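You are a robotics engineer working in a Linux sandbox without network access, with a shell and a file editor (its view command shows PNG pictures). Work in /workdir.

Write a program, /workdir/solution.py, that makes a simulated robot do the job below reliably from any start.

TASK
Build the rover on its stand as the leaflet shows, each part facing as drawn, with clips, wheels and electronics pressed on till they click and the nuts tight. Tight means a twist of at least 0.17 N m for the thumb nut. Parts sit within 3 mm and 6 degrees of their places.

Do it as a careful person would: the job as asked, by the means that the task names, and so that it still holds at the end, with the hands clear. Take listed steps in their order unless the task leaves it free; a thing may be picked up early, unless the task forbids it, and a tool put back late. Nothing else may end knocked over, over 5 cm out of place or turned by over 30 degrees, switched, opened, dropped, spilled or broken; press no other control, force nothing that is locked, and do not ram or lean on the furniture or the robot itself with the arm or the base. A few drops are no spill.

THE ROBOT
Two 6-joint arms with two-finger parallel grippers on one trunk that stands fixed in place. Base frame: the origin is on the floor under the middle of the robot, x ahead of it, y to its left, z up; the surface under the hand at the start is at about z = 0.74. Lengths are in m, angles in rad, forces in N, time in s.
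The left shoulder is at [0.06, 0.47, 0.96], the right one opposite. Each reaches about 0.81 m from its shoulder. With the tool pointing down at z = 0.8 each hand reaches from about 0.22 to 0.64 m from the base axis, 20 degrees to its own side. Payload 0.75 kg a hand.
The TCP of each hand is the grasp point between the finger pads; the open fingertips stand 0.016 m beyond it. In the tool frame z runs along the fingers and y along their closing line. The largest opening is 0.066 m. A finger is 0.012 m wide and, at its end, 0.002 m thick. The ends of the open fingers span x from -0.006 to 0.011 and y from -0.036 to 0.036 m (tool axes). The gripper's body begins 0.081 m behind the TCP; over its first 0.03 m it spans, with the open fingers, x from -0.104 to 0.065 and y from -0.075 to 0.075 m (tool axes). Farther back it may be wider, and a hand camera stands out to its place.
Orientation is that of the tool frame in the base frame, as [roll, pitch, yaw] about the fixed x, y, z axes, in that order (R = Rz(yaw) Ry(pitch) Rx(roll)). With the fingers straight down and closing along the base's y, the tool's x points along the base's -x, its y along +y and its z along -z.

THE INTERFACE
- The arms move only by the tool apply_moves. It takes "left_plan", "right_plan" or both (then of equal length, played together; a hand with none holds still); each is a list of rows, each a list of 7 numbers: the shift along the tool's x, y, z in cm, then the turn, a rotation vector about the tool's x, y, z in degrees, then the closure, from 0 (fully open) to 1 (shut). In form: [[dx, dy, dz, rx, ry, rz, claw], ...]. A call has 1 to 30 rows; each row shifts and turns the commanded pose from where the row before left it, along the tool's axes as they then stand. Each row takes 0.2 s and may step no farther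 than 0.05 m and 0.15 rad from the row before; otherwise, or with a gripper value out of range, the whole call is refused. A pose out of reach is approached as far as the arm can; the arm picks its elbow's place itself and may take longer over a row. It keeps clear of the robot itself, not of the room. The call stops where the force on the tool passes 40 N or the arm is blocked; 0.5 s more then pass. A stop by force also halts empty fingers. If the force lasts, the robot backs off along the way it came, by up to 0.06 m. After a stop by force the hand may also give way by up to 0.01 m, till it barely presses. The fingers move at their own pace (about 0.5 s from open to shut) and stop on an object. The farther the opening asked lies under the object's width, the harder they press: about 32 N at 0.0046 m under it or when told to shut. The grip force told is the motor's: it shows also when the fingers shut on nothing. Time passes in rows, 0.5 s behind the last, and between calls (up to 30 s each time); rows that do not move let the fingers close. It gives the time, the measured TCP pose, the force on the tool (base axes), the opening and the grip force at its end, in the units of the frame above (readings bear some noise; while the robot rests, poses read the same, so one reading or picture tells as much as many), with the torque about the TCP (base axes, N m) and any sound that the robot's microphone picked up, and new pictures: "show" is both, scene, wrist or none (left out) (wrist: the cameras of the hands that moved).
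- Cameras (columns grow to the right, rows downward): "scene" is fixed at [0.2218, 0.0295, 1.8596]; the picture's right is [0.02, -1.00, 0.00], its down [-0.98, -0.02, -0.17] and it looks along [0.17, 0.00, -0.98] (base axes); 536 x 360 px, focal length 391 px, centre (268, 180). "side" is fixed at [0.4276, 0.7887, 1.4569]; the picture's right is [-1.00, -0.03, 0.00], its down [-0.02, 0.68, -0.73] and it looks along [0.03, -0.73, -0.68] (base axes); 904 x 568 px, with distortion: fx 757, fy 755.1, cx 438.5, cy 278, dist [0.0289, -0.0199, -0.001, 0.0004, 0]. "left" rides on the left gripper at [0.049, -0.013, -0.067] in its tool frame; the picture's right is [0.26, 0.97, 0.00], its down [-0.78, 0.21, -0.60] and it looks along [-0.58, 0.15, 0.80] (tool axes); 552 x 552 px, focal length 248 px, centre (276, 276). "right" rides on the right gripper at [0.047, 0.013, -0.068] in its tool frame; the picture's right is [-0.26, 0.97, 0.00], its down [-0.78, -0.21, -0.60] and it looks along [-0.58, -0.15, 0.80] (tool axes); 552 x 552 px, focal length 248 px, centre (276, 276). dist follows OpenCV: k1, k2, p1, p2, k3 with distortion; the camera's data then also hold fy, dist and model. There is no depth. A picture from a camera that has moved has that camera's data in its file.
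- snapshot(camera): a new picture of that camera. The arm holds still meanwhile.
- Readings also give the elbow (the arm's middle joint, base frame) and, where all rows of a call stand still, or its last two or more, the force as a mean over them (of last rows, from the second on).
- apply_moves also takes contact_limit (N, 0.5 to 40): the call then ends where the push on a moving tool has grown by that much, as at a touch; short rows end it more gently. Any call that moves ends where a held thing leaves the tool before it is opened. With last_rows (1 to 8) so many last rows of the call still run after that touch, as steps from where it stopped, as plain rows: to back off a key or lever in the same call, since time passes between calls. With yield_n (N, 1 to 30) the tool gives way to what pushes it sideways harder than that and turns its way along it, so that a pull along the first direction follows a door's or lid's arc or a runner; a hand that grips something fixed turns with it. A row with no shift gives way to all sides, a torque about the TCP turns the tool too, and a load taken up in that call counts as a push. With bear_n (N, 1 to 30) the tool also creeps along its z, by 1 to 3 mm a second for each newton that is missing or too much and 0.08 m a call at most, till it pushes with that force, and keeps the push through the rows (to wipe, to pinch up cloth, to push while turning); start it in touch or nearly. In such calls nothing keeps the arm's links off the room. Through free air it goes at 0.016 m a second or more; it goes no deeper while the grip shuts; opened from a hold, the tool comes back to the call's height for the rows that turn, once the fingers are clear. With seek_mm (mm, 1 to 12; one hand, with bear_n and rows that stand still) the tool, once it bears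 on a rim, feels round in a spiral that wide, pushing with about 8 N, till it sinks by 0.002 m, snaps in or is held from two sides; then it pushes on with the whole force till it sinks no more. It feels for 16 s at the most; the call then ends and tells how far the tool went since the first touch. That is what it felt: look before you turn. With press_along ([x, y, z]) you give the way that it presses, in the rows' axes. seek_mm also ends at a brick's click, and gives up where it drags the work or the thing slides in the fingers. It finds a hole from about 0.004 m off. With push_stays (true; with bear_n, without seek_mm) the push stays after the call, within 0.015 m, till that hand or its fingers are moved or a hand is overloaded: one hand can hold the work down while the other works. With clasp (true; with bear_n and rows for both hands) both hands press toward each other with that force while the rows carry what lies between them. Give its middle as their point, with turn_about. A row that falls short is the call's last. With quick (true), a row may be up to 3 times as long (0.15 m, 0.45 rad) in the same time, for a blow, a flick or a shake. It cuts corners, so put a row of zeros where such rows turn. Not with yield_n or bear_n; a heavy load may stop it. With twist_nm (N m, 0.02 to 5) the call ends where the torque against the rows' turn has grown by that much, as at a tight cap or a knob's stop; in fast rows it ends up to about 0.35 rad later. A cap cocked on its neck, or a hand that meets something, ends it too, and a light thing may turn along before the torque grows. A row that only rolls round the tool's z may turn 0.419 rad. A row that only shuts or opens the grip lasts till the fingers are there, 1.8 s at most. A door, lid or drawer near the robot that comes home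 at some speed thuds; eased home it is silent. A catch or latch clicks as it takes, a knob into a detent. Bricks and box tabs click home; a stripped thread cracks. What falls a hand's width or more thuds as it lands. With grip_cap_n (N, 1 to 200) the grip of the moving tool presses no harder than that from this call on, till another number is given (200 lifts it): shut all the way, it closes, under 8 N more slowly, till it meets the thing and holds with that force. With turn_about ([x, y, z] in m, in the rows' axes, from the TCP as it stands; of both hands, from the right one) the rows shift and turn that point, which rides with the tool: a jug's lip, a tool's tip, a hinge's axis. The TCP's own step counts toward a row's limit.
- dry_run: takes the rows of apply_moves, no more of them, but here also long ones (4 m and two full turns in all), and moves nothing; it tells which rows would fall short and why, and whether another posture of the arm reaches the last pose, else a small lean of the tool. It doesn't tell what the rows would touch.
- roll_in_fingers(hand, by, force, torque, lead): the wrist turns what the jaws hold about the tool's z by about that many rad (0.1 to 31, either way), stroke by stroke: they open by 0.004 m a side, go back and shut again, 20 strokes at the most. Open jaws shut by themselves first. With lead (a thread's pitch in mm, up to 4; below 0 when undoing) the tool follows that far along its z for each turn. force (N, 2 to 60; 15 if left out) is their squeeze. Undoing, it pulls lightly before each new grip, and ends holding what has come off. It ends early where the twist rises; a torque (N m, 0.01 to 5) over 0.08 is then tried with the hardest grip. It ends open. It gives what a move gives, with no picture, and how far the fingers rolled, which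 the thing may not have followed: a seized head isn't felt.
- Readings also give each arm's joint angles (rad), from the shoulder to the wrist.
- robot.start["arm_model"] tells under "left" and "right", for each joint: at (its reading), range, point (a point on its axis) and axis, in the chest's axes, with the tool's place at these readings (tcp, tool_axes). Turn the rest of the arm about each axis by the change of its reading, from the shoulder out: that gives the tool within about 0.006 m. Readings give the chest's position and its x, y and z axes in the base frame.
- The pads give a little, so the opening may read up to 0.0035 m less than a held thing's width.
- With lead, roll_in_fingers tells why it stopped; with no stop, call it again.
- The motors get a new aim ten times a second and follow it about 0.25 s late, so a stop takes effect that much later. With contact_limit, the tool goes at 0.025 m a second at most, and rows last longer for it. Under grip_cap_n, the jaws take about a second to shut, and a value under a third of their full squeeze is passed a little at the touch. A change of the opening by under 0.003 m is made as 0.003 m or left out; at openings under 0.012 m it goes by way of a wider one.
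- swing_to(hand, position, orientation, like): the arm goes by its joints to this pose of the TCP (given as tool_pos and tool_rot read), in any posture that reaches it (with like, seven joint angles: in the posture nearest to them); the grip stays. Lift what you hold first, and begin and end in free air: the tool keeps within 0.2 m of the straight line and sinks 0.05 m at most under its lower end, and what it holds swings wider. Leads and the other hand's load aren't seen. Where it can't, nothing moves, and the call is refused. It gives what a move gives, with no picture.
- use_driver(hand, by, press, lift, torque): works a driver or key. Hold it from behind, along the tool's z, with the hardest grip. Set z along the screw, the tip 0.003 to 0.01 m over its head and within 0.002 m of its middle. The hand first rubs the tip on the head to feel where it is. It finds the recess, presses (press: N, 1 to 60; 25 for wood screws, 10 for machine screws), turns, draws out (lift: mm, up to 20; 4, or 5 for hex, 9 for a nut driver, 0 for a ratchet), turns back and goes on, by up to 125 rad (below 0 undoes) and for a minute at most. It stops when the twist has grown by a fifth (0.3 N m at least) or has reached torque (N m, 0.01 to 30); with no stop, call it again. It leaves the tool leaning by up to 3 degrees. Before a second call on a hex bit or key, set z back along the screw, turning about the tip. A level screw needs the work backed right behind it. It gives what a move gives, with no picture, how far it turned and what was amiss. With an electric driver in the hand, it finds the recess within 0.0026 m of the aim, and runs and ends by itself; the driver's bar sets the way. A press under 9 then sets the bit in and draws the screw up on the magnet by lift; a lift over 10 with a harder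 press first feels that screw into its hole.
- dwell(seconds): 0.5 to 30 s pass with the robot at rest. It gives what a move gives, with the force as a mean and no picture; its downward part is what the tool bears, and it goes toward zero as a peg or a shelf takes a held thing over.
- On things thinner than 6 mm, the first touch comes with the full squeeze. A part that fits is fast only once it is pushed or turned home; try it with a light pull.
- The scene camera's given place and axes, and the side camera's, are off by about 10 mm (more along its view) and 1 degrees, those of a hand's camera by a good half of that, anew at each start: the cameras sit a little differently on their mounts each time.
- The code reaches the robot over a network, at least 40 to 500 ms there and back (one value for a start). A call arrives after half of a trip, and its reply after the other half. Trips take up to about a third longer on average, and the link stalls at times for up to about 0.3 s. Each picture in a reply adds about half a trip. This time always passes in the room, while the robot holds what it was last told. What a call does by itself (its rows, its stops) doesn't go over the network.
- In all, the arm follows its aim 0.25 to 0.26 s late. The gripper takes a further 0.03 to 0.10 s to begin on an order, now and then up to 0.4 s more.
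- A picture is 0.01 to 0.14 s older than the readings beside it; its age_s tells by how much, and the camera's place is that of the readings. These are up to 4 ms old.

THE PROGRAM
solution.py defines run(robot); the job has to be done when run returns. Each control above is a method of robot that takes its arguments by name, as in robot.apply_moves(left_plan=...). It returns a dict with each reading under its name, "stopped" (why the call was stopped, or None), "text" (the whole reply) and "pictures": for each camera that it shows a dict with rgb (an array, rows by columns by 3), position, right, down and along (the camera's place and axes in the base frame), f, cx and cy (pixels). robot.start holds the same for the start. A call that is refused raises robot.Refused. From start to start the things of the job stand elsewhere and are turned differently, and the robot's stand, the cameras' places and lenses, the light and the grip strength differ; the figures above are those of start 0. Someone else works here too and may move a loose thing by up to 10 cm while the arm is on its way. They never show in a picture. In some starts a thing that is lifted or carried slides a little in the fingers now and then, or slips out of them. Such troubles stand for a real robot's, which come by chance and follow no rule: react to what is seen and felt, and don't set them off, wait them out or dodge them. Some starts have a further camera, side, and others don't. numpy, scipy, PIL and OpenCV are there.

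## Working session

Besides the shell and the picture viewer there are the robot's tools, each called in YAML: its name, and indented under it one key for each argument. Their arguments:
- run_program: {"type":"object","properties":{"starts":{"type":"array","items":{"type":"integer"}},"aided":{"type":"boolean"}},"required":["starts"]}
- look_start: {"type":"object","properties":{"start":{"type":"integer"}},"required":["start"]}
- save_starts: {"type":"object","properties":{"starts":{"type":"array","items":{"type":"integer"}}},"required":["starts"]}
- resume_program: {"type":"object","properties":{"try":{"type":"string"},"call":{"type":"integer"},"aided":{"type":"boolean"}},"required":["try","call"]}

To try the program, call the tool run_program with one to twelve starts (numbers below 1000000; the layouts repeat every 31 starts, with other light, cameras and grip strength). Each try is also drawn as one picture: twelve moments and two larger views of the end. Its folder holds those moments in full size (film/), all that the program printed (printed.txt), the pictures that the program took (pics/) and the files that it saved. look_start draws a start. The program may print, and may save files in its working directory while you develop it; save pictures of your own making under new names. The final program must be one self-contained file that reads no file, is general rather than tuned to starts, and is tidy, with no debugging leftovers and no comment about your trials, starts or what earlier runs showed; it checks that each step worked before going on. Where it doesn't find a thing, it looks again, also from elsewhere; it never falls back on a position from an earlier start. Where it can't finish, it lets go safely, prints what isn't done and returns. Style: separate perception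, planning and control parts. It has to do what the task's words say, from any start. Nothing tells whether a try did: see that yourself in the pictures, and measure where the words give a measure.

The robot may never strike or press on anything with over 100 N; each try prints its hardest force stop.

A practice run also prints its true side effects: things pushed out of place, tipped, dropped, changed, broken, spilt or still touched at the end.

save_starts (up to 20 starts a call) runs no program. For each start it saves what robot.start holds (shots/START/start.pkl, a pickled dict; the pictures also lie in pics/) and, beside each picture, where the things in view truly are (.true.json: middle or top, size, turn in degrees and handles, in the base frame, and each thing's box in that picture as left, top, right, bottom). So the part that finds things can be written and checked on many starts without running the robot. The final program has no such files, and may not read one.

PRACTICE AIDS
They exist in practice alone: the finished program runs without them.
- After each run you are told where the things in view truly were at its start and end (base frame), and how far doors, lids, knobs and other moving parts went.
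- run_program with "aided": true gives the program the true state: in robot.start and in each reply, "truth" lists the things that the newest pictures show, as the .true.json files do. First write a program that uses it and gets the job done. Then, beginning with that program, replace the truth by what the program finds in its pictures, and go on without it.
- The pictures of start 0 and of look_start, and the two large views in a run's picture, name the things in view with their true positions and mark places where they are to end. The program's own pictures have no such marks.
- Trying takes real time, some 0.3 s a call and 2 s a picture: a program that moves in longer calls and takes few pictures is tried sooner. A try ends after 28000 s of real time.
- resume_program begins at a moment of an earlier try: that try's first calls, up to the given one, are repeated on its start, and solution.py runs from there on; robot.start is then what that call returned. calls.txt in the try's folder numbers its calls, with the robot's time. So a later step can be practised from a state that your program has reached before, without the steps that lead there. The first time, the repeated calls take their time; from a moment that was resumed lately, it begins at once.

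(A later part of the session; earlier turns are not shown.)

run_program:
  starts: [403,409,410,417,418,421,423,425,427,431,432,433]

```text
start 403: the program ran to its end; ended at 3726 s after 1601 calls; force stops 0; side effects: none; picture: runs/048_start403/film.png
truly, at the start (base frame, m): rover chassis middle [0.584, 0.314, 0.784], turned -96.0 degrees; upper deck middle [0.668, -0.33, 0.765], turned 2.0 degrees; rover battery middle [0.585, 0.181, 0.75], turned -88.0 degrees; rover motor middle [0.372, 0.109, 0.751], turned 47.0 degrees; rover motor middle [0.399, 0.015, 0.751], turned -163.0 degrees; tall spacer middle [0.636, 0.149, 0.761], turned 151.0 degrees; tall spacer middle [0.539, 0.22, 0.761], turned -65.0 degrees; tall spacer middle [0.405, 0.345, 0.761], turned -101.0 degrees; tall spacer middle [0.38, 0.204, 0.761], turned -132.0 degrees; rover wheel middle [0.33, 0.387, 0.776], turned -177.0 degrees; motor clip middle [0.32, 0.008, 0.748], turned 66.0 degrees; rover wheel middle [0.398, -0.272, 0.776], turned -12.0 degrees; motor clip middle [0.49, 0.208, 0.748], turned 84.0 degrees; thumb nut middle [0.653, 0.106, 0.746], turned 108.0 degrees; thumb nut middle [0.563, -0.291, 0.746], turned 57.0 degrees; thumb nut middle [0.485, -0.33, 0.746], turned -10.0 degrees
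truly, at the end (base frame, m): rover chassis middle [0.525, 0.1, 0.804], turned -91.0 degrees; upper deck middle [0.525, 0.101, 0.842], turned -91.0 degrees; rover battery middle [0.488, 0.1, 0.794], turned -91.0 degrees; rover motor middle [0.552, 0.147, 0.795], turned 90.0 degrees; rover motor middle [0.551, 0.052, 0.795], turned 89.0 degrees; tall spacer middle [0.454, 0.139, 0.805], turned -36.0 degrees; tall spacer middle [0.454, 0.063, 0.805], turned 71.0 degrees; tall spacer middle [0.599, 0.142, 0.805], turned 17.0 degrees; tall spacer middle [0.598, 0.057, 0.805], turned -45.0 degrees; rover wheel middle [0.576, 0.167, 0.795], turned 174.0 degrees; motor clip middle [0.548, 0.138, 0.802], turned 89.0 degrees; rover wheel middle [0.574, 0.032, 0.795], turned 1.0 degrees; motor clip middle [0.547, 0.061, 0.802], turned 90.0 degrees; thumb nut middle [0.598, 0.056, 0.836], turned 120.0 degrees; thumb nut middle [0.599, 0.142, 0.836], turned 75.0 degrees; thumb nut middle [0.454, 0.139, 0.836], turned 39.0 degrees
The rover is built.

start 409: the program ran to its end; ended at 1046 s after 445 calls; force stops 0; side effects: none; picture: runs/048_start409/film.png
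truly, at the start (base frame, m): rover chassis middle [0.518, 0.239, 0.784], turned -93.0 degrees; upper deck middle [0.703, -0.262, 0.756], turned 148.0 degrees; rover battery middle [0.299, 0.078, 0.75], turned 69.0 degrees; rover motor middle [0.363, 0.196, 0.751], turned -8.0 degrees; rover motor middle [0.287, -0.027, 0.751], turned 154.0 degrees; tall spacer middle [0.396, 0.305, 0.761], turned 89.0 degrees; tall spacer middle [0.282, 0.513, 0.761], turned -33.0 degrees; tall spacer middle [0.628, 0.128, 0.761], turned 128.0 degrees; tall spacer middle [0.501, 0.36, 0.761], turned -167.0 degrees; rover wheel middle [0.295, 0.379, 0.776], turned 179.0 degrees; motor clip middle [0.371, 0.107, 0.748], turned 121.0 degrees; rover wheel middle [0.337, -0.216, 0.776], turned -15.0 degrees; motor clip middle [0.334, 0.299, 0.748], turned 51.0 degrees; thumb nut middle [0.408, -0.17, 0.746], turned -114.0 degrees; thumb nut middle [0.633, -0.098, 0.746], turned -43.0 degrees; thumb nut middle [0.518, -0.221, 0.746], turned -85.0 degrees
truly, at the end (base frame, m): rover chassis middle [0.518, 0.239, 0.784], turned -93.0 degrees; upper deck middle [0.703, -0.262, 0.756], turned 148.0 degrees; rover battery middle [0.299, 0.078, 0.75], turned 69.0 degrees; rover motor middle [0.363, 0.196, 0.751], turned -8.0 degrees; rover motor middle [0.287, -0.027, 0.751], turned 154.0 degrees; tall spacer middle [0.396, 0.305, 0.761], turned 89.0 degrees; tall spacer middle [0.282, 0.513, 0.761], turned -33.0 degrees; tall spacer middle [0.447, 0.346, 0.761], turned -18.0 degrees; tall spacer middle [0.501, 0.36, 0.761], turned -167.0 degrees; rover wheel middle [0.295, 0.379, 0.776], turned 179.0 degrees; motor clip middle [0.389, 0.369, 0.748], turned 120.0 degrees; rover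 wheel middle [0.337, -0.216, 0.776], turned -15.0 degrees; motor clip middle [0.334, 0.299, 0.748], turned 51.0 degrees; thumb nut middle [0.408, -0.17, 0.746], turned -114.0 degrees; thumb nut middle [0.633, -0.098, 0.746], turned -43.0 degrees; thumb nut middle [0.518, -0.221, 0.746], turned -85.0 degrees
Not done: chassis, battery, motor, motor, clip, clip, wheel, wheel, spacer, spacer, spacer, spacer, upper deck, thumb nut, thumb nut, thumb nut, thumb nut, board, beacon, sensor

start 410: the program ran to its end; ended at 2938 s after 1329 calls; force stops 0; side effects: none; picture: runs/048_start410/film.png
truly, at the start (base frame, m): rover chassis middle [0.484, 0.18, 0.784], turned -96.0 degrees; upper deck middle [0.591, -0.398, 0.756], turned -177.0 degrees; rover battery middle [0.318, 0.233, 0.75], turned 49.0 degrees; rover motor middle [0.303, 0.107, 0.751], turned 14.0 degrees; rover motor middle [0.296, 0.017, 0.751], turned -169.0 degrees; tall spacer middle [0.602, 0.074, 0.761], turned -145.0 degrees; tall spacer middle [0.365, 0.17, 0.761], turned 146.0 degrees; tall spacer middle [0.646, 0.321, 0.761], turned 48.0 degrees; tall spacer middle [0.37, 0.295, 0.761], turned -29.0 degrees; rover wheel middle [0.304, 0.347, 0.776], turned 169.0 degrees; motor clip middle [0.613, -0.03, 0.748], turned 74.0 degrees; rover wheel middle [0.34, -0.378, 0.776], turned 28.0 degrees; motor clip middle [0.391, 0.069, 0.748], turned 94.0 degrees; thumb nut middle [0.61, 0.033, 0.746], turned 27.0 degrees; thumb nut middle [0.579, -0.117, 0.746], turned 136.0 degrees; thumb nut middle [0.603, -0.227, 0.746], turned 148.0 degrees
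truly, at the end (base frame, m): rover chassis middle [0.475, 0.0, 0.804], turned -91.0 degrees; upper deck middle [0.475, 0.001, 0.842], turned -91.0 degrees; rover battery middle [0.438, 0.001, 0.794], turned -91.0 degrees; tall spacer middle [0.548, -0.044, 0.805], turned 45.0 degrees; tall spacer middle [0.403, -0.037, 0.805], turned -61.0 degrees; tall spacer middle [0.549, 0.042, 0.805], turned -11.0 degrees; tall spacer middle [0.404, 0.04, 0.805], turned 163.0 degrees; rover wheel middle [0.525, 0.068, 0.795], turned 175.0 degrees; motor clip middle [0.498, 0.039, 0.802], turned 89.0 degrees; rover wheel middle [0.523, -0.068, 0.795], turned 4.0 degrees; thumb nut middle [0.549, 0.042, 0.836], turned -13.0 degrees; thumb nut middle [0.404, 0.039, 0.836], turned 123.0 degrees; thumb nut middle [0.548, -0.044, 0.836], turned 131.0 degrees; thumb nut middle [0.403, -0.037, 0.836], turned -126.0 degrees; control board middle [0.52, 0.0, 0.841], turned -91.0 degrees; signal beacon middle [0.438, 0.001, 0.849], turned 157.0 degrees
The rover is built.

start 417: the program ran to its end; ended at 3339 s after 1345 calls; force stops 0; side effects: none; picture: runs/048_start417/film.png
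truly, at the start (base frame, m): rover chassis middle [0.424, 0.156, 0.784], turned -84.0 degrees; upper deck middle [0.423, -0.256, 0.768], turned -103.0 degrees; rover battery middle [0.549, -0.057, 0.75], turned 106.0 degrees; rover motor middle [0.276, 0.041, 0.751], turned 4.0 degrees; rover motor middle [0.299, -0.112, 0.751], turned 163.0 degrees; tall spacer middle [0.299, 0.266, 0.761], turned 26.0 degrees; tall spacer middle [0.527, 0.275, 0.761], turned 155.0 degrees; tall spacer middle [0.402, 0.067, 0.761], turned 107.0 degrees; tall spacer middle [0.516, 0.363, 0.761], turned 46.0 degrees; rover wheel middle [0.233, 0.282, 0.776], turned 170.0 degrees; motor clip middle [0.571, 0.077, 0.748], turned -41.0 degrees; rover wheel middle [0.264, -0.292, 0.776], turned -8.0 degrees; motor clip middle [0.503, -0.146, 0.748], turned 150.0 degrees; thumb nut middle [0.423, -0.129, 0.746], turned -146.0 degrees; thumb nut middle [0.533, -0.378, 0.746], turned 13.0 degrees; thumb nut middle [0.594, -0.352, 0.746], turned -84.0 degrees
truly, at the end (base frame, m): rover chassis middle [0.424, -0.05, 0.804], turned -90.0 degrees; upper deck middle [0.424, -0.05, 0.842], turned -90.0 degrees; rover battery middle [0.386, -0.049, 0.794], turned -90.0 degrees; rover motor middle [0.451, -0.002, 0.795], turned 90.0 degrees; rover motor middle [0.45, -0.098, 0.795], turned 89.0 degrees; tall spacer middle [0.353, -0.088, 0.805], turned -152.0 degrees; tall spacer middle [0.353, -0.011, 0.805], turned -33.0 degrees; tall spacer middle [0.498, -0.093, 0.805], turned 136.0 degrees; tall spacer middle [0.498, -0.007, 0.805], turned 177.0 degrees; rover wheel middle [0.475, 0.018, 0.794], turned 174.0 degrees; motor clip middle [0.446, -0.089, 0.802], turned 89.0 degrees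; rover wheel middle [0.473, -0.118, 0.794], turned 4.0 degrees; motor clip middle [0.447, -0.011, 0.802], turned 89.0 degrees; thumb nut middle [0.498, -0.007, 0.836], turned 28.0 degrees; thumb nut middle [0.353, -0.011, 0.836], turned 43.0 degrees; thumb nut middle [0.352, -0.087, 0.836], turned 83.0 degrees
Trouble: the arm was stopped on its way
Trouble: the motor is not where it was
Trouble: the arm was stopped on its way
Trouble: the open fingers meet something
Trouble: the arm was stopped on its way
Trouble: the arm was stopped on its way
Trouble: the board has shifted in the fingers
Trouble: the sensor has shifted in the fingers
The rover is built.

start 418: the program ran to its end; ended at 2868 s after 1156 calls; force stops 0; side effects: none; picture: runs/048_start418/film.png
truly, at the start (base frame, m): rover chassis middle [0.451, 0.219, 0.784], turned -91.0 degrees; upper deck middle [0.581, -0.305, 0.756], turned 119.0 degrees; rover battery middle [0.537, 0.394, 0.75], turned 57.0 degrees; rover motor middle [0.253, 0.086, 0.751], turned -4.0 degrees; rover motor middle [0.302, -0.023, 0.751], turned -164.0 degrees; tall spacer middle [0.319, 0.12, 0.761], turned -69.0 degrees; tall spacer middle [0.325, 0.423, 0.761], turned 12.0 degrees; tall spacer middle [0.519, -0.002, 0.761], turned -92.0 degrees; tall spacer middle [0.4, 0.131, 0.761], turned 104.0 degrees; rover wheel middle [0.238, 0.389, 0.776], turned -161.0 degrees; motor clip middle [0.244, 0.328, 0.748], turned -92.0 degrees; rover wheel middle [0.245, -0.28, 0.776], turned -20.0 degrees; motor clip middle [0.395, -0.038, 0.748], turned -101.0 degrees; thumb nut middle [0.327, -0.217, 0.746], turned 37.0 degrees; thumb nut middle [0.596, -0.087, 0.746], turned -45.0 degrees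; thumb nut middle [0.328, -0.358, 0.746], turned -6.0 degrees
truly, at the end (base frame, m): rover chassis middle [0.425, 0.05, 0.804], turned -90.0 degrees; upper deck middle [0.425, 0.051, 0.842], turned -90.0 degrees; rover battery middle [0.387, 0.051, 0.794], turned -90.0 degrees; rover motor middle [0.451, 0.098, 0.795], turned 91.0 degrees; rover motor middle [0.45, 0.003, 0.795], turned 89.0 degrees; tall spacer middle [0.498, 0.007, 0.805], turned -53.0 degrees; tall spacer middle [0.499, 0.093, 0.805], turned 136.0 degrees; tall spacer middle [0.354, 0.089, 0.805], turned 90.0 degrees; tall spacer middle [0.353, 0.012, 0.805], turned -110.0 degrees; rover wheel middle [0.475, 0.119, 0.795], turned 178.0 degrees; motor clip middle [0.447, 0.012, 0.802], turned 89.0 degrees; rover wheel middle [0.474, -0.018, 0.795], turned 1.0 degrees; motor clip middle [0.448, 0.089, 0.802], turned -90.0 degrees; thumb nut middle [0.354, 0.089, 0.836], turned -137.0 degrees; thumb nut middle [0.499, 0.093, 0.836], turned -78.0 degrees; thumb nut middle [0.498, 0.007, 0.836], turned 82.0 degrees
Trouble: the clip is not where it was
Trouble: the arm was stopped
Trouble: the arm was stopped on its way
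Trouble: the open fingers meet something
The rover is built.

start 421: the program ran to its end; ended at 2904 s after 1263 calls; force stops 0; side effects: none; picture: runs/048_start421/film.png
truly, at the start (base frame, m): rover chassis middle [0.442, 0.239, 0.784], turned -89.0 degrees; upper deck middle [0.622, -0.288, 0.763], turned -16.0 degrees; rover battery middle [0.522, 0.122, 0.75], turned 35.0 degrees; rover motor middle [0.329, 0.135, 0.751], turned 18.0 degrees; rover motor middle [0.363, -0.01, 0.751], turned 132.0 degrees; tall spacer middle [0.25, 0.175, 0.761], turned -144.0 degrees; tall spacer middle [0.37, 0.319, 0.761], turned -111.0 degrees; tall spacer middle [0.565, 0.294, 0.761], turned 101.0 degrees; tall spacer middle [0.309, 0.418, 0.761], turned -141.0 degrees; rover wheel middle [0.243, 0.282, 0.776], turned 163.0 degrees; motor clip middle [0.315, 0.321, 0.748], turned 96.0 degrees; rover wheel middle [0.235, -0.307, 0.776], turned -17.0 degrees; motor clip middle [0.539, -0.018, 0.748], turned 100.0 degrees; thumb nut middle [0.452, -0.283, 0.746], turned 18.0 degrees; thumb nut middle [0.674, -0.334, 0.747], turned -135.0 degrees; thumb nut middle [0.325, -0.155, 0.746], turned -119.0 degrees
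truly, at the end (base frame, m): rover chassis middle [0.424, 0.05, 0.804], turned -91.0 degrees; upper deck middle [0.425, 0.051, 0.842], turned -91.0 degrees; rover motor middle [0.45, 0.098, 0.795], turned 90.0 degrees; rover motor middle [0.449, 0.002, 0.795], turned 89.0 degrees; tall spacer middle [0.497, 0.007, 0.805], turned -174.0 degrees; rover wheel middle [0.474, 0.118, 0.795], turned 166.0 degrees; rover wheel middle [0.473, -0.018, 0.795], turned 4.0 degrees; thumb nut middle [0.353, 0.089, 0.836], turned -134.0 degrees; thumb nut middle [0.352, 0.013, 0.836], turned -127.0 degrees; thumb nut middle [0.498, 0.092, 0.836], turned -180.0 degrees; thumb nut middle [0.497, 0.006, 0.836], turned 16.0 degrees; control board middle [0.469, 0.05, 0.841], turned -90.0 degrees; signal beacon middle [0.387, 0.051, 0.849], turned -165.0 degrees; range sensor middle [0.35, 0.052, 0.849], turned -91.0 degrees; wheel chock middle [0.236, -0.308, 0.745], turned -106.0 degrees; spacer peg board middle [0.434, 0.39, 0.751], turned -90.0 degrees
Trouble: the spacer has slipped
Trouble: the spacer has slipped
Trouble: the spacer has slipped
Trouble: the arm was stopped
The rover is built.

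start 423: the program ran to its end; ended at 3081 s after 1167 calls; force stops 0; side effects: none; picture: runs/048_start423/film.png
truly, at the start (base frame, m): rover chassis middle [0.413, 0.266, 0.784], turned -97.0 degrees; upper deck middle [0.494, -0.1, 0.765], turned 163.0 degrees; rover battery middle [0.397, 0.505, 0.75], turned 27.0 degrees; rover motor middle [0.268, 0.139, 0.751], turned -12.0 degrees; rover motor middle [0.252, -0.008, 0.751], turned 144.0 degrees; tall spacer middle [0.236, 0.449, 0.761], turned -106.0 degrees; tall spacer middle [0.527, 0.041, 0.761], turned -171.0 degrees; tall spacer middle [0.572, 0.386, 0.761], turned 38.0 degrees; tall spacer middle [0.468, 0.132, 0.761], turned -139.0 degrees; rover wheel middle [0.26, 0.268, 0.776], turned -167.0 degrees; motor clip middle [0.337, 0.07, 0.748], turned 8.0 degrees; rover wheel middle [0.262, -0.288, 0.776], turned 2.0 degrees; motor clip middle [0.546, 0.109, 0.748], turned 15.0 degrees; thumb nut middle [0.602, -0.21, 0.746], turned 92.0 degrees; thumb nut middle [0.332, -0.285, 0.746], turned -47.0 degrees; thumb nut middle [0.378, -0.436, 0.746], turned 63.0 degrees
truly, at the end (base frame, m): rover chassis middle [0.424, 0.05, 0.804], turned -91.0 degrees; upper deck middle [0.425, 0.05, 0.842], turned -91.0 degrees; rover battery middle [0.387, 0.05, 0.794], turned -90.0 degrees; rover motor middle [0.451, 0.098, 0.795], turned 90.0 degrees; rover motor middle [0.449, 0.003, 0.795], turned 89.0 degrees; tall spacer middle [0.499, 0.093, 0.805], turned 24.0 degrees; tall spacer middle [0.353, 0.013, 0.805], turned -178.0 degrees; tall spacer middle [0.353, 0.089, 0.805], turned -8.0 degrees; tall spacer middle [0.498, 0.006, 0.805], turned -150.0 degrees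; rover wheel middle [0.475, 0.118, 0.795], turned 176.0 degrees; motor clip middle [0.446, 0.012, 0.802], turned 89.0 degrees; rover wheel middle [0.472, -0.018, 0.795], turned 2.0 degrees; motor clip middle [0.447, 0.089, 0.802], turned 90.0 degrees; thumb nut middle [0.498, 0.093, 0.836], turned 41.0 degrees; thumb nut middle [0.352, 0.013, 0.836], turned 153.0 degrees; thumb nut middle [0.497, 0.007, 0.836], turned -75.0 degrees
The rover is built.

start 425: the program ran to its end; ended at 2793 s after 1184 calls; force stops 0; side effects: none; picture: runs/048_start425/film.png
truly, at the start (base frame, m): rover chassis middle [0.5, 0.122, 0.784], turned -92.0 degrees; upper deck middle [0.479, -0.251, 0.768], turned -177.0 degrees; rover battery middle [0.338, 0.205, 0.75], turned 78.0 degrees; rover motor middle [0.248, -0.016, 0.751], turned 20.0 degrees; rover motor middle [0.248, -0.093, 0.751], turned 147.0 degrees; tall spacer middle [0.354, 0.038, 0.761], turned 118.0 degrees; tall spacer middle [0.223, 0.245, 0.761], turned -6.0 degrees; tall spacer middle [0.513, 0.337, 0.761], turned 180.0 degrees; tall spacer middle [0.288, 0.245, 0.761], turned 103.0 degrees; rover wheel middle [0.327, 0.299, 0.776], turned 159.0 degrees; motor clip middle [0.524, -0.109, 0.748], turned -93.0 degrees; rover wheel middle [0.246, -0.312, 0.776], turned -25.0 degrees; motor clip middle [0.27, -0.232, 0.748], turned 147.0 degrees; thumb nut middle [0.563, -0.176, 0.746], turned 86.0 degrees; thumb nut middle [0.649, -0.295, 0.746], turned -33.0 degrees; thumb nut middle [0.581, -0.425, 0.746], turned 157.0 degrees
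truly, at the end (base frame, m): rover chassis middle [0.424, -0.05, 0.804], turned -90.0 degrees; upper deck middle [0.424, -0.05, 0.842], turned -90.0 degrees; rover motor middle [0.45, -0.002, 0.795], turned 90.0 degrees; rover motor middle [0.45, -0.098, 0.795], turned 89.0 degrees; tall spacer middle [0.498, -0.093, 0.805], turned 157.0 degrees; tall spacer middle [0.498, -0.007, 0.805], turned -54.0 degrees; rover wheel middle [0.474, 0.018, 0.795], turned 175.0 degrees; rover wheel middle [0.473, -0.118, 0.794], turned 47.0 degrees; motor clip middle [0.447, -0.089, 0.802], turned 88.0 degrees; thumb nut middle [0.498, -0.007, 0.836], turned 44.0 degrees; thumb nut middle [0.353, -0.011, 0.836], turned -132.0 degrees; thumb nut middle [0.353, -0.087, 0.836], turned 166.0 degrees; thumb nut middle [0.497, -0.093, 0.836], turned 115.0 degrees; control board middle [0.469, -0.05, 0.841], turned -91.0 degrees; signal beacon middle [0.387, -0.05, 0.849], turned 133.0 degrees; range sensor middle [0.35, -0.049, 0.849], turned -90.0 degrees
Trouble: the arm was stopped
Trouble: the thumb nut is not where it was
The rover is built.

start 427: the program ran to its end; ended at 3349 s after 1603 calls; force stops 0; side effects: none; picture: runs/048_start427/film.png
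truly, at the start (base frame, m): rover chassis middle [0.517, 0.25, 0.784], turned -94.0 degrees; upper deck middle [0.566, -0.063, 0.768], turned -101.0 degrees; rover battery middle [0.489, 0.595, 0.75], turned 26.0 degrees; rover motor middle [0.342, 0.154, 0.751], turned 9.0 degrees; rover motor middle [0.366, 0.007, 0.751], turned -164.0 degrees; tall spacer middle [0.579, 0.357, 0.761], turned 119.0 degrees; tall spacer middle [0.318, 0.312, 0.761], turned -142.0 degrees; tall spacer middle [0.664, 0.303, 0.761], turned -118.0 degrees; tall spacer middle [0.662, 0.145, 0.761], turned 41.0 degrees; rover wheel middle [0.406, 0.367, 0.776], turned 178.0 degrees; motor clip middle [0.422, -0.156, 0.748], turned 114.0 degrees; rover wheel middle [0.341, -0.231, 0.776], turned -16.0 degrees; motor clip middle [0.316, 0.245, 0.748], turned -101.0 degrees; thumb nut middle [0.419, 0.082, 0.746], turned 145.0 degrees; thumb nut middle [0.479, -0.366, 0.746], turned 144.0 degrees; thumb nut middle [0.561, -0.266, 0.746], turned -160.0 degrees
truly, at the end (base frame, m): rover chassis middle [0.525, 0.099, 0.804], turned -89.0 degrees; upper deck middle [0.525, 0.1, 0.842], turned -89.0 degrees; rover battery middle [0.487, 0.099, 0.794], turned 91.0 degrees; rover motor middle [0.55, 0.147, 0.795], turned 91.0 degrees; rover motor middle [0.551, 0.052, 0.795], turned 91.0 degrees; tall spacer middle [0.598, 0.143, 0.805], turned -155.0 degrees; tall spacer middle [0.453, 0.137, 0.805], turned -161.0 degrees; tall spacer middle [0.454, 0.06, 0.805], turned -156.0 degrees; rover wheel middle [0.573, 0.168, 0.795], turned 176.0 degrees; motor clip middle [0.548, 0.061, 0.802], turned 92.0 degrees; rover wheel middle [0.575, 0.032, 0.794], turned 126.0 degrees; motor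 clip middle [0.547, 0.138, 0.802], turned 91.0 degrees; thumb nut middle [0.599, 0.057, 0.836], turned 28.0 degrees; thumb nut middle [0.598, 0.143, 0.836], turned 123.0 degrees; thumb nut middle [0.453, 0.137, 0.836], turned 129.0 degrees; thumb nut middle [0.454, 0.061, 0.836], turned -47.0 degrees
Trouble: the thumb nut is not properly between the fingers
The rover is built.

start 431: the program ran to its end; ended at 3445 s after 1408 calls; force stops 0; side effects: none; picture: runs/048_start431/film.png
truly, at the start (base frame, m): rover chassis middle [0.511, 0.2, 0.784], turned -87.0 degrees; upper deck middle [0.706, -0.313, 0.765], turned -67.0 degrees; rover battery middle [0.361, 0.171, 0.75], turned 152.0 degrees; rover motor middle [0.326, 0.104, 0.751], turned 21.0 degrees; rover motor middle [0.336, -0.108, 0.751], turned 145.0 degrees; tall spacer middle [0.598, 0.055, 0.761], turned 28.0 degrees; tall spacer middle [0.368, 0.228, 0.761], turned -118.0 degrees; tall spacer middle [0.603, 0.121, 0.761], turned 105.0 degrees; tall spacer middle [0.488, 0.07, 0.761], turned 64.0 degrees; rover wheel middle [0.347, 0.385, 0.776], turned 169.0 degrees; motor clip middle [0.311, 0.295, 0.748], turned -170.0 degrees; rover wheel middle [0.362, -0.381, 0.776], turned -32.0 degrees; motor clip middle [0.356, 0.021, 0.748], turned 165.0 degrees; thumb nut middle [0.404, 0.082, 0.746], turned 107.0 degrees; thumb nut middle [0.271, -0.344, 0.746], turned 139.0 degrees; thumb nut middle [0.564, -0.294, 0.746], turned -3.0 degrees
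truly, at the end (base frame, m): rover chassis middle [0.475, 0.0, 0.804], turned -91.0 degrees; upper deck middle [0.475, 0.001, 0.842], turned -91.0 degrees; rover battery middle [0.437, 0.002, 0.794], turned -91.0 degrees; rover motor middle [0.501, 0.048, 0.795], turned 89.0 degrees; rover motor middle [0.499, -0.048, 0.795], turned 89.0 degrees; tall spacer middle [0.549, 0.042, 0.805], turned -6.0 degrees; tall spacer middle [0.404, 0.04, 0.805], turned 64.0 degrees; tall spacer middle [0.403, -0.036, 0.805], turned 81.0 degrees; tall spacer middle [0.548, -0.044, 0.805], turned -178.0 degrees; rover wheel middle [0.525, 0.068, 0.795], turned 173.0 degrees; motor clip middle [0.498, 0.039, 0.802], turned 90.0 degrees; rover wheel middle [0.523, -0.068, 0.794], turned 7.0 degrees; motor clip middle [0.497, -0.039, 0.802], turned 90.0 degrees; thumb nut middle [0.549, 0.042, 0.836], turned 88.0 degrees; thumb nut middle [0.548, -0.044, 0.836], turned -51.0 degrees; thumb nut middle [0.403, -0.036, 0.836], turned -158.0 degrees
Trouble: the open fingers meet something
Trouble: the thumb nut is not where it was
The rover is built.

start 432: the program ran to its end; ended at 3063 s after 1397 calls; force stops 0; side effects: none; picture: runs/048_start432/film.png
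truly, at the start (base frame, m): rover chassis middle [0.489, 0.162, 0.784], turned -67.0 degrees; upper deck middle [0.569, -0.4, 0.756], turned -125.0 degrees; rover battery middle [0.339, 0.199, 0.75], turned 5.0 degrees; rover motor middle [0.377, 0.016, 0.751], turned 41.0 degrees; rover motor middle [0.325, -0.096, 0.751], turned 149.0 degrees; tall spacer middle [0.307, 0.435, 0.761], turned 124.0 degrees; tall spacer middle [0.389, 0.399, 0.761], turned -7.0 degrees; tall spacer middle [0.458, 0.429, 0.761], turned -144.0 degrees; tall spacer middle [0.589, 0.3, 0.761], turned 136.0 degrees; rover wheel middle [0.319, 0.278, 0.776], turned -157.0 degrees; motor clip middle [0.318, 0.135, 0.748], turned 161.0 degrees; rover wheel middle [0.329, -0.341, 0.776], turned -26.0 degrees; motor clip middle [0.593, -0.024, 0.748], turned 91.0 degrees; thumb nut middle [0.567, -0.106, 0.746], turned -164.0 degrees; thumb nut middle [0.345, -0.168, 0.746], turned 4.0 degrees; thumb nut middle [0.431, -0.497, 0.746], turned 132.0 degrees
truly, at the end (base frame, m): rover chassis middle [0.475, 0.001, 0.804], turned -91.0 degrees; upper deck middle [0.475, 0.001, 0.842], turned -91.0 degrees; rover battery middle [0.437, 0.001, 0.794], turned 90.0 degrees; rover motor middle [0.501, 0.048, 0.795], turned 90.0 degrees; rover motor middle [0.501, -0.047, 0.795], turned 89.0 degrees; tall spacer middle [0.549, 0.043, 0.805], turned -110.0 degrees; tall spacer middle [0.403, -0.037, 0.805], turned 130.0 degrees; tall spacer middle [0.404, 0.039, 0.805], turned 15.0 degrees; tall spacer middle [0.548, -0.043, 0.805], turned 180.0 degrees; rover wheel middle [0.525, 0.068, 0.795], turned 169.0 degrees; motor clip middle [0.498, 0.039, 0.802], turned 90.0 degrees; rover wheel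 middle [0.524, -0.068, 0.795], turned 4.0 degrees; motor clip middle [0.497, -0.038, 0.802], turned 89.0 degrees; thumb nut middle [0.549, 0.043, 0.836], turned -70.0 degrees; thumb nut middle [0.404, 0.039, 0.836], turned -172.0 degrees; thumb nut middle [0.548, -0.043, 0.836], turned -26.0 degrees
Trouble: the arm was stopped on its way
Trouble: the sensor has slipped
The rover is built.

start 433: the program ran to its end; ended at 2891 s after 1178 calls; force stops 0; side effects: none; picture: runs/048_start433/film.png
truly, at the start (base frame, m): rover chassis middle [0.499, 0.317, 0.784], turned -82.0 degrees; upper deck middle [0.577, -0.069, 0.768], turned -168.0 degrees; rover battery middle [0.434, 0.591, 0.75], turned 32.0 degrees; rover motor middle [0.387, 0.188, 0.751], turned 2.0 degrees; rover motor middle [0.288, 0.037, 0.751], turned 163.0 degrees; tall spacer middle [0.299, 0.343, 0.761], turned 76.0 degrees; tall spacer middle [0.351, 0.397, 0.761], turned 95.0 degrees; tall spacer middle [0.666, 0.385, 0.761], turned 6.0 degrees; tall spacer middle [0.551, 0.196, 0.761], turned -153.0 degrees; rover wheel middle [0.301, 0.474, 0.776], turned -176.0 degrees; motor clip middle [0.619, 0.062, 0.748], turned -175.0 degrees; rover wheel middle [0.326, -0.227, 0.776], turned -31.0 degrees; motor clip middle [0.362, 0.071, 0.748], turned -4.0 degrees; thumb nut middle [0.656, -0.274, 0.746], turned 100.0 degrees; thumb nut middle [0.354, -0.296, 0.746], turned 41.0 degrees; thumb nut middle [0.469, -0.11, 0.746], turned -82.0 degrees
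truly, at the end (base frame, m): rover chassis middle [0.475, 0.1, 0.804], turned -90.0 degrees; upper deck middle [0.476, 0.101, 0.842], turned -90.0 degrees; rover battery middle [0.438, 0.101, 0.794], turned -91.0 degrees; rover motor middle [0.501, 0.148, 0.795], turned 90.0 degrees; rover motor middle [0.5, 0.052, 0.795], turned 90.0 degrees; tall spacer middle [0.403, 0.063, 0.805], turned 138.0 degrees; tall spacer middle [0.549, 0.143, 0.805], turned -111.0 degrees; tall spacer middle [0.404, 0.139, 0.805], turned -180.0 degrees; tall spacer middle [0.549, 0.057, 0.805], turned 121.0 degrees; rover wheel middle [0.524, 0.168, 0.795], turned 177.0 degrees; motor clip middle [0.498, 0.139, 0.802], turned -91.0 degrees; rover wheel middle [0.524, 0.032, 0.794], turned 1.0 degrees; motor clip middle [0.497, 0.061, 0.802], turned 91.0 degrees; thumb nut middle [0.404, 0.139, 0.836], turned 158.0 degrees; thumb nut middle [0.403, 0.063, 0.836], turned -127.0 degrees; thumb nut middle [0.549, 0.143, 0.836], turned 178.0 degrees
Trouble: the arm was stopped
The rover is built.
```

```bash
cd /workdir; grep -v "opening\|observe\|reached\|load \|pinpoint\|settle" runs/048_start409/log.txt | cut -c1-210 | head -60; grep -h "STOPPED" runs/048_start*/log.txt | cut -c1-230
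```

```text
[4 4s cpu5] fixture leaflet [0.86 0.86 0.73 0.6 ]
[4 4s cpu7] fixture stand [0.62 0.62 0.41 0.34]
[4 4s cpu7] leaflet [687.63 207.06 749.6 ] stand [489.65 129.05 739.94]
[11 45s cpu9] fingers 0.6 [ 43.15  -7.09 -66.31]
[11 45s cpu9] stand view 0.78 [-11.69 -23.77  -2.04   0.03   0.01   0.01]
[11 45s cpu10] stand view 0.79 [-3.1  -1.29  1.85 -0.01 -0.03 -0.01]
[11 45s cpu10] stand view 0.7 [ 1.3  -2.25 -1.69 -0.    0.02 -0.01]
[11 45s cpu11] stand view 0.67 [-0.86  0.02 -2.03 -0.   -0.   -0.  ]
[11 45s cpu11] stand view 0.75 [ 0.34  0.75  0.43 -0.    0.   -0.  ]
[18 87s cpu13] fingers 0.56 [ 47.22  10.37 -72.41]
[18 87s cpu13] stand view 0.73 [ 6.77 -2.71 -2.57 -0.03  0.02  0.04]
[18 87s cpu14] stand view 0.76 [1.24 1.37 1.12 0.01 0.01 0.01]
[18 87s cpu14] stand view 0.8 [-0.74  0.11 -0.34 -0.   -0.01 -0.  ]
[18 87s cpu15] stand view 0.69 [-0.3  -0.3  -0.55  0.   -0.    0.  ]
[18 87s cpu15] stand view 0.8 [-0.1  -1.01  0.27  0.    0.    0.  ]
[43 160s cpu21] examine chassis [529.62 240.42   0.  ] 5 [0.6  0.35 0.38]
[43 160s cpu21] found chassis 0.6 [524.3  240.28 783.35]
[43 160s cpu23] examine upper deck [395.9  48.1   0. ] 5 [0.06 0.06 0.06]
[43 160s cpu24] examine upper deck [ 716.8  -244.53    0.  ] 3 [0.67 0.36 0.32]
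[43 160s cpu24] found upper deck 0.67 [ 711.44 -260.79  757.45]
[43 160s cpu26] examine deck rest [512.39 -96.33   0.  ] 5 [0.82 0.47]
[43 160s cpu26] found deck rest 0.82 [506.98 -99.32 746.16]
[43 160s cpu26] examine peg plate [491.82 437.82   0.  ] 5 [0.74 0.34 0.31]
[43 160s cpu26] found peg plate 0.74 [490.04 440.49 750.07]
[43 160s cpu27] examine socket block [ 448.09 -242.41    0.  ] 5 [0.77 0.67 0.51]
[43 160s cpu27] found socket block 0.77 [ 447.65 -244.15  750.34]
[43 160s cpu27] examine board [305.33  73.95   0.  ] 5 [0.13 0.11 0.1 ]
[43 160s cpu28] examine board [ 314.15 -108.17    0.  ] 2 [0.52 0.42 0.19]
[43 160s cpu28] found board 0.52 [ 314.12 -109.21  746.19]
[43 160s cpu28] examine motor [375.14 182.51   0.  ] 5 [0.73 0.61 0.51]
[43 160s cpu29] examine motor [278.58 375.37   0.  ] 5 [0.17 0.17 0.15 0.12 0.11 0.09]
[43 160s cpu30] examine motor [306.44 -18.71   0.  ] 3 [0.77 0.65 0.57]
[43 160s cpu30] found motor 0.77 [295.11 -26.98 751.08]
[43 160s cpu30] found motor 0.73 [369.86 195.45 750.39]
[43 160s cpu31] examine battery [307.25  74.44   0.  ] 5 [0.85 0.22 0.2 ]
[43 160s cpu31] found battery 0.85 [306.46  77.47 749.96]
[43 160s cpu32] examine wheel [ 345.18 -217.62    0.  ] 5 [0.64 0.63]
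[43 160s cpu33] examine wheel [300.71 384.95   0.  ] 5 [0.52 0.52]
[43 160s cpu33] found wheel 0.64 [ 345.28 -215.87  775.86]
[43 160s cpu33] found wheel 0.52 [300.78 378.54 775.95]
[43 160s cpu33] examine sensor [418.55 -47.84   0.  ] 5 [0.76 0.61 0.22]
[43 160s cpu33] found sensor 0.76 [413.12 -50.81 747.51]
[43 160s cpu34] examine clip [379.71 107.8    0.  ] 5 [0.75 0.46 0.22]
[43 160s cpu34] examine clip [342.2  297.75   0.  ] 5 [0.75 0.46 0.34]
[43 160s cpu34] found clip 0.75 [378.9  107.7  747.25]
[43 160s cpu34] found clip 0.75 [340.79 298.66 747.72]
[43 160s cpu35] examine spacer [507.52 360.49   0.  ] 5 [ 0.6   0.53  0.3  -0.06]
[43 160s cpu35] examine spacer [635.29 128.54   0.  ] 5 [ 0.62  0.62 -0.04]
[43 160s cpu36] examine spacer [ 538.53 -540.07    0.  ] 4 [ 0.23  0.25  0.2   0.16  0.17  0.14 -0.08]
[43 160s cpu36] examine spacer [ 541.75 -537.83    0.  ] 4 [ 0.23  0.23  0.19  0.18  0.18  0.15 -0.08]
[43 160s cpu36] examine spacer [387.6   38.36   0.  ] 5 [0.09 0.1  0.11 0.08]
[43 160s cpu36] examine spacer [402.68 305.01   0.  ] 5 [ 0.6   0.34 -0.09]
[43 160s cpu36] examine spacer [641.13 -95.8    0.  ] 5 [ 0.06  0.05  0.06 -0.02]
[43 160s cpu37] examine spacer [ 528.31 -220.33    0.  ] 5 [0.1  0.06 0.06 0.02]
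[43 160s cpu37] examine spacer [ 651.73 -399.83    0.  ] 5 [0.11 0.08 0.09 0.02]
[43 160s cpu37] examine spacer [715.01 350.82   0.  ] 5 [ 0.34  0.31  0.24  0.29  0.27  0.26 -0.11]
[43 160s cpu37] examine spacer [287.35 511.58   0.  ] 4 [ 0.5   0.32  0.19 -0.07]
[43 160s cpu37] found spacer 0.62 [635.44 128.71 760.57]
[43 160s cpu37] found spacer 0.6 [402.37 305.33 760.59]
[43 160s cpu37] found spacer 0.6 [507.37 360.73 761.16]
[1020 2264s cpu146] STOPPED left stopped in row 3 (left hand): the torque grew by the amount asked; the commanded pose is now the measured one
[1191 2664s cpu153] STOPPED left stopped in row 12 (left hand): the torque grew by the amount asked; the commanded pose is now the measured one
[1302 2962s cpu161] STOPPED left stopped in row 23 (left hand): the torque grew by the amount asked; the commanded pose is now the measured one
[1319 2992s cpu161] STOPPED left stopped in row 4 (left hand): the torque grew by the amount asked; the commanded pose is now the measured one
[1471 3428s cpu188] STOPPED left stopped in row 22 (left hand): the torque grew by the amount asked; the commanded pose is now the measured one
[698 1616s cpu102] STOPPED right stopped in row 13 (right hand): the torque grew by the amount asked; the commanded pose is now the measured one
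[1057 2348s cpu117] STOPPED right stopped in row 26 (right hand): the torque grew by the amount asked; the commanded pose is now the measured one
[1082 2391s cpu117] STOPPED right stopped in row 8 (right hand): the torque grew by the amount asked; the commanded pose is now the measured one
[1099 2419s cpu118] STOPPED right stopped in row 4 (right hand): the torque grew by the amount asked; the commanded pose is now the measured one
[1201 2667s cpu122] STOPPED left stopped in row 25 (left hand): the torque grew by the amount asked; the commanded pose is now the measured one
[106 341s cpu59] STOPPED right stopped in row 7 (right hand): the held thing left the tool; the commanded pose is now the measured one
[552 1378s cpu114] STOPPED right stopped in row 10 (right hand): the held thing left the tool; the commanded pose is now the measured one
[660 1695s cpu122] STOPPED right stopped in row 23 (right hand): the torque grew by the amount asked; the commanded pose is now the measured one
[669 1709s cpu122] STOPPED right stopped in row 5 (right hand): the torque grew by the amount asked; the commanded pose is now the measured one
[849 2115s cpu130] STOPPED right stopped in row 10 (right hand): the torque grew by the amount asked; the commanded pose is now the measured one
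[887 2186s cpu131] STOPPED right stopped in row 6 (right hand): the held thing left the tool; the commanded pose is now the measured one
[908 2237s cpu133] STOPPED right stopped in row 5 (right hand): the held thing left the tool; the commanded pose is now the measured one
[1132 2850s cpu147] STOPPED left stopped in row 6 (left hand): the torque grew by the amount asked; the commanded pose is now the measured one
[458 1135s cpu87] STOPPED right stopped in row 9 (right hand): the held thing left the tool; the commanded pose is now the measured one
[501 1238s cpu93] STOPPED right stopped in row 10 (right hand): the held thing left the tool; the commanded pose is now the measured one
[769 1925s cpu111] STOPPED left stopped in row 11 (left hand): the torque grew by the amount asked; the commanded pose is now the measured one
[778 1939s cpu111] STOPPED left stopped in row 4 (left hand): the torque grew by the amount asked; the commanded pose is now the measured one
[787 1952s cpu111] STOPPED left stopped in row 4 (left hand): the torque grew by the amount asked; the commanded pose is now the measured one
[889 2222s cpu117] STOPPED right stopped in row 23 (right hand): the torque grew by the amount asked; the commanded pose is now the measured one
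[898 2237s cpu117] STOPPED right stopped in row 5 (right hand): the torque grew by the amount asked; the commanded pose is now the measured one
[907 2249s cpu117] STOPPED right stopped in row 3 (right hand): the torque grew by the amount asked; the commanded pose is now the measured one
[1017 2544s cpu122] STOPPED left stopped in row 4 (left hand): the torque grew by the amount asked; the commanded pose is now the measured one
[1026 2560s cpu122] STOPPED left stopped in row 5 (left hand): the torque grew by the amount asked; the commanded pose is now the measured one
[1035 2574s cpu123] STOPPED left stopped in row 8 (left hand): the torque grew by the amount asked; the commanded pose is now the measured one
[675 1570s cpu102] STOPPED left stopped in row 6 (left hand): the torque grew by the amount asked; the commanded pose is now the measured one
[705 1624s cpu103] STOPPED left stopped in row 7 (left hand): the held thing left the tool; the commanded pose is now the measured one
[818 1931s cpu110] STOPPED left stopped in row 11 (left hand): the torque grew by the amount asked; the commanded pose is now the measured one
[899 2069s cpu112] STOPPED left stopped in row 4 (left hand): the torque grew by the amount asked; the commanded pose is now the measured one
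[916 2094s cpu112] STOPPED left stopped in row 4 (left hand): the torque grew by the amount asked; the commanded pose is now the measured one
[1018 2349s cpu117] STOPPED right stopped in row 23 (right hand): the torque grew by the amount asked; the commanded pose is now the measured one
[1027 2362s cpu117] STOPPED right stopped in row 4 (right hand): the torque grew by the amount asked; the commanded pose is now the measured one
[1036 2374s cpu118] STOPPED right stopped in row 5 (right hand): the torque grew by the amount asked; the commanded pose is now the measured one
[1138 2636s cpu122] STOPPED left stopped in row 26 (left hand): the torque grew by the amount asked; the commanded pose is now the measured one
[1163 2678s cpu123] STOPPED left stopped in row 4 (left hand): the torque grew by the amount asked; the commanded pose is now the measured one
[645 1708s cpu103] STOPPED left stopped in row 14 (left hand): the torque grew by the amount asked; the commanded pose is now the measured one
[773 2063s cpu109] STOPPED left stopped in row 4 (left hand): the torque grew by the amount asked; the commanded pose is now the measured one
[782 2081s cpu109] STOPPED left stopped in row 4 (left hand): the torque grew by the amount asked; the commanded pose is now the measured one
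[791 2096s cpu109] STOPPED left stopped in row 5 (left hand): the torque grew by the amount asked; the commanded pose is now the measured one
[896 2389s cpu115] STOPPED right stopped in row 23 (right hand): the torque grew by the amount asked; the commanded pose is now the measured one
[905 2405s cpu115] STOPPED right stopped in row 5 (right hand): the torque grew by the amount asked; the commanded pose is now the measured one
[914 2420s cpu115] STOPPED right stopped in row 6 (right hand): the torque grew by the amount asked; the commanded pose is now the measured one
[1026 2734s cpu121] STOPPED left stopped in row 3 (left hand): the torque grew by the amount asked; the commanded pose is now the measured one
[1051 2783s cpu121] STOPPED left stopped in row 8 (left hand): the torque grew by the amount asked; the commanded pose is now the measured one
[1068 2814s cpu122] STOPPED left stopped in row 4 (left hand): the torque grew by the amount asked; the commanded pose is now the measured one
[582 1417s cpu106] STOPPED right stopped in row 25 (right hand): the held thing left the tool; the commanded pose is now the measured one
[596 1442s cpu107] STOPPED right stopped in row 4 (right hand): the torque grew by the amount asked; the commanded pose is now the measured one
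[770 1832s cpu117] STOPPED right stopped in row 11 (right hand): the torque grew by the amount asked; the commanded pose is now the measured one
[889 2117s cpu123] STOPPED right stopped in row 24 (right hand): the torque grew by the amount asked; the commanded pose is now the measured one
[930 2188s cpu124] STOPPED right stopped in row 7 (right hand): the torque grew by the amount asked; the commanded pose is now the measured one
[939 2201s cpu124] STOPPED right stopped in row 5 (right hand): the torque grew by the amount asked; the commanded pose is now the measured one
[1051 2475s cpu129] STOPPED left stopped in row 3 (left hand): the torque grew by the amount asked; the commanded pose is now the measured one
[1187 2369s cpu112] STOPPED left stopped in row 5 (left hand): the torque grew by the amount asked; the commanded pose is now the measured one
[1309 2663s cpu118] STOPPED left stopped in row 26 (left hand): the torque grew by the amount asked; the commanded pose is now the measured one
[1454 3012s cpu126] STOPPED left stopped in row 4 (left hand): the torque grew by the amount asked; the commanded pose is now the measured one
[1471 3038s cpu127] STOPPED left stopped in row 4 (left hand): the torque grew by the amount asked; the commanded pose is now the measured one
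[842 2035s cpu114] STOPPED left stopped in row 8 (left hand): the torque grew by the amount asked; the commanded pose is now the measured one
[1063 2542s cpu122] STOPPED right stopped in row 22 (right hand): the torque grew by the amount asked; the commanded pose is now the measured one
[1084 2581s cpu123] STOPPED right stopped in row 3 (right hand): the torque grew by the amount asked; the commanded pose is now the measured one
[1093 2597s cpu124] STOPPED right stopped in row 4 (right hand): the torque grew by the amount asked; the commanded pose is now the measured one
[1118 2642s cpu124] STOPPED right stopped in row 5 (right hand): the torque grew by the amount asked; the commanded pose is now the measured one
[1263 3094s cpu172] STOPPED left stopped in row 25 (left hand): the torque grew by the amount asked; the commanded pose is now the measured one
[1288 3140s cpu173] STOPPED left stopped in row 4 (left hand): the torque grew by the amount asked; the commanded pose is now the measured one
[445 1065s cpu80] STOPPED right stopped in row 4 (right hand): the held thing left the tool; the commanded pose is now the measured one
[672 1537s cpu97] STOPPED right stopped in row 12 (right hand): the torque grew by the amount asked; the commanded pose is now the measured one
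[955 2030s cpu107] STOPPED left stopped in row 6 (left hand): the torque grew by the amount asked; the commanded pose is now the measured one
[1066 2314s cpu113] STOPPED right stopped in row 24 (right hand): the torque grew by the amount asked; the commanded pose is now the measured one
[1075 2328s cpu113] STOPPED right stopped in row 6 (right hand): the torque grew by the amount asked; the commanded pose is now the measured one
[1084 2340s cpu113] STOPPED right stopped in row 3 (right hand): the torque grew by the amount asked; the commanded pose is now the measured one
[1186 2594s cpu118] STOPPED left stopped in row 25 (left hand): the torque grew by the amount asked; the commanded pose is now the measured one
[1219 2649s cpu119] STOPPED left stopped in row 4 (left hand): the torque grew by the amount asked; the commanded pose is now the measured one
[1228 2661s cpu119] STOPPED left stopped in row 4 (left hand): the torque grew by the amount asked; the commanded pose is now the measured one
[629 1493s cpu93] STOPPED left stopped in row 7 (left hand): the torque grew by the amount asked; the commanded pose is now the measured one
[661 1556s cpu95] STOPPED left stopped in row 6 (left hand): the held thing left the tool; the commanded pose is now the measured one
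[808 1929s cpu104] STOPPED left stopped in row 3 (left hand): the torque grew by the amount asked; the commanded pose is now the measured one
[904 2201s cpu110] STOPPED left stopped in row 24 (left hand): the torque grew by the amount asked; the commanded pose is now the measured one
[921 2230s cpu110] STOPPED left stopped in row 3 (left hand): the torque grew by the amount asked; the commanded pose is now the measured one
[1021 2515s cpu116] STOPPED left stopped in row 3 (left hand): the torque grew by the amount asked; the commanded pose is now the measured one
```

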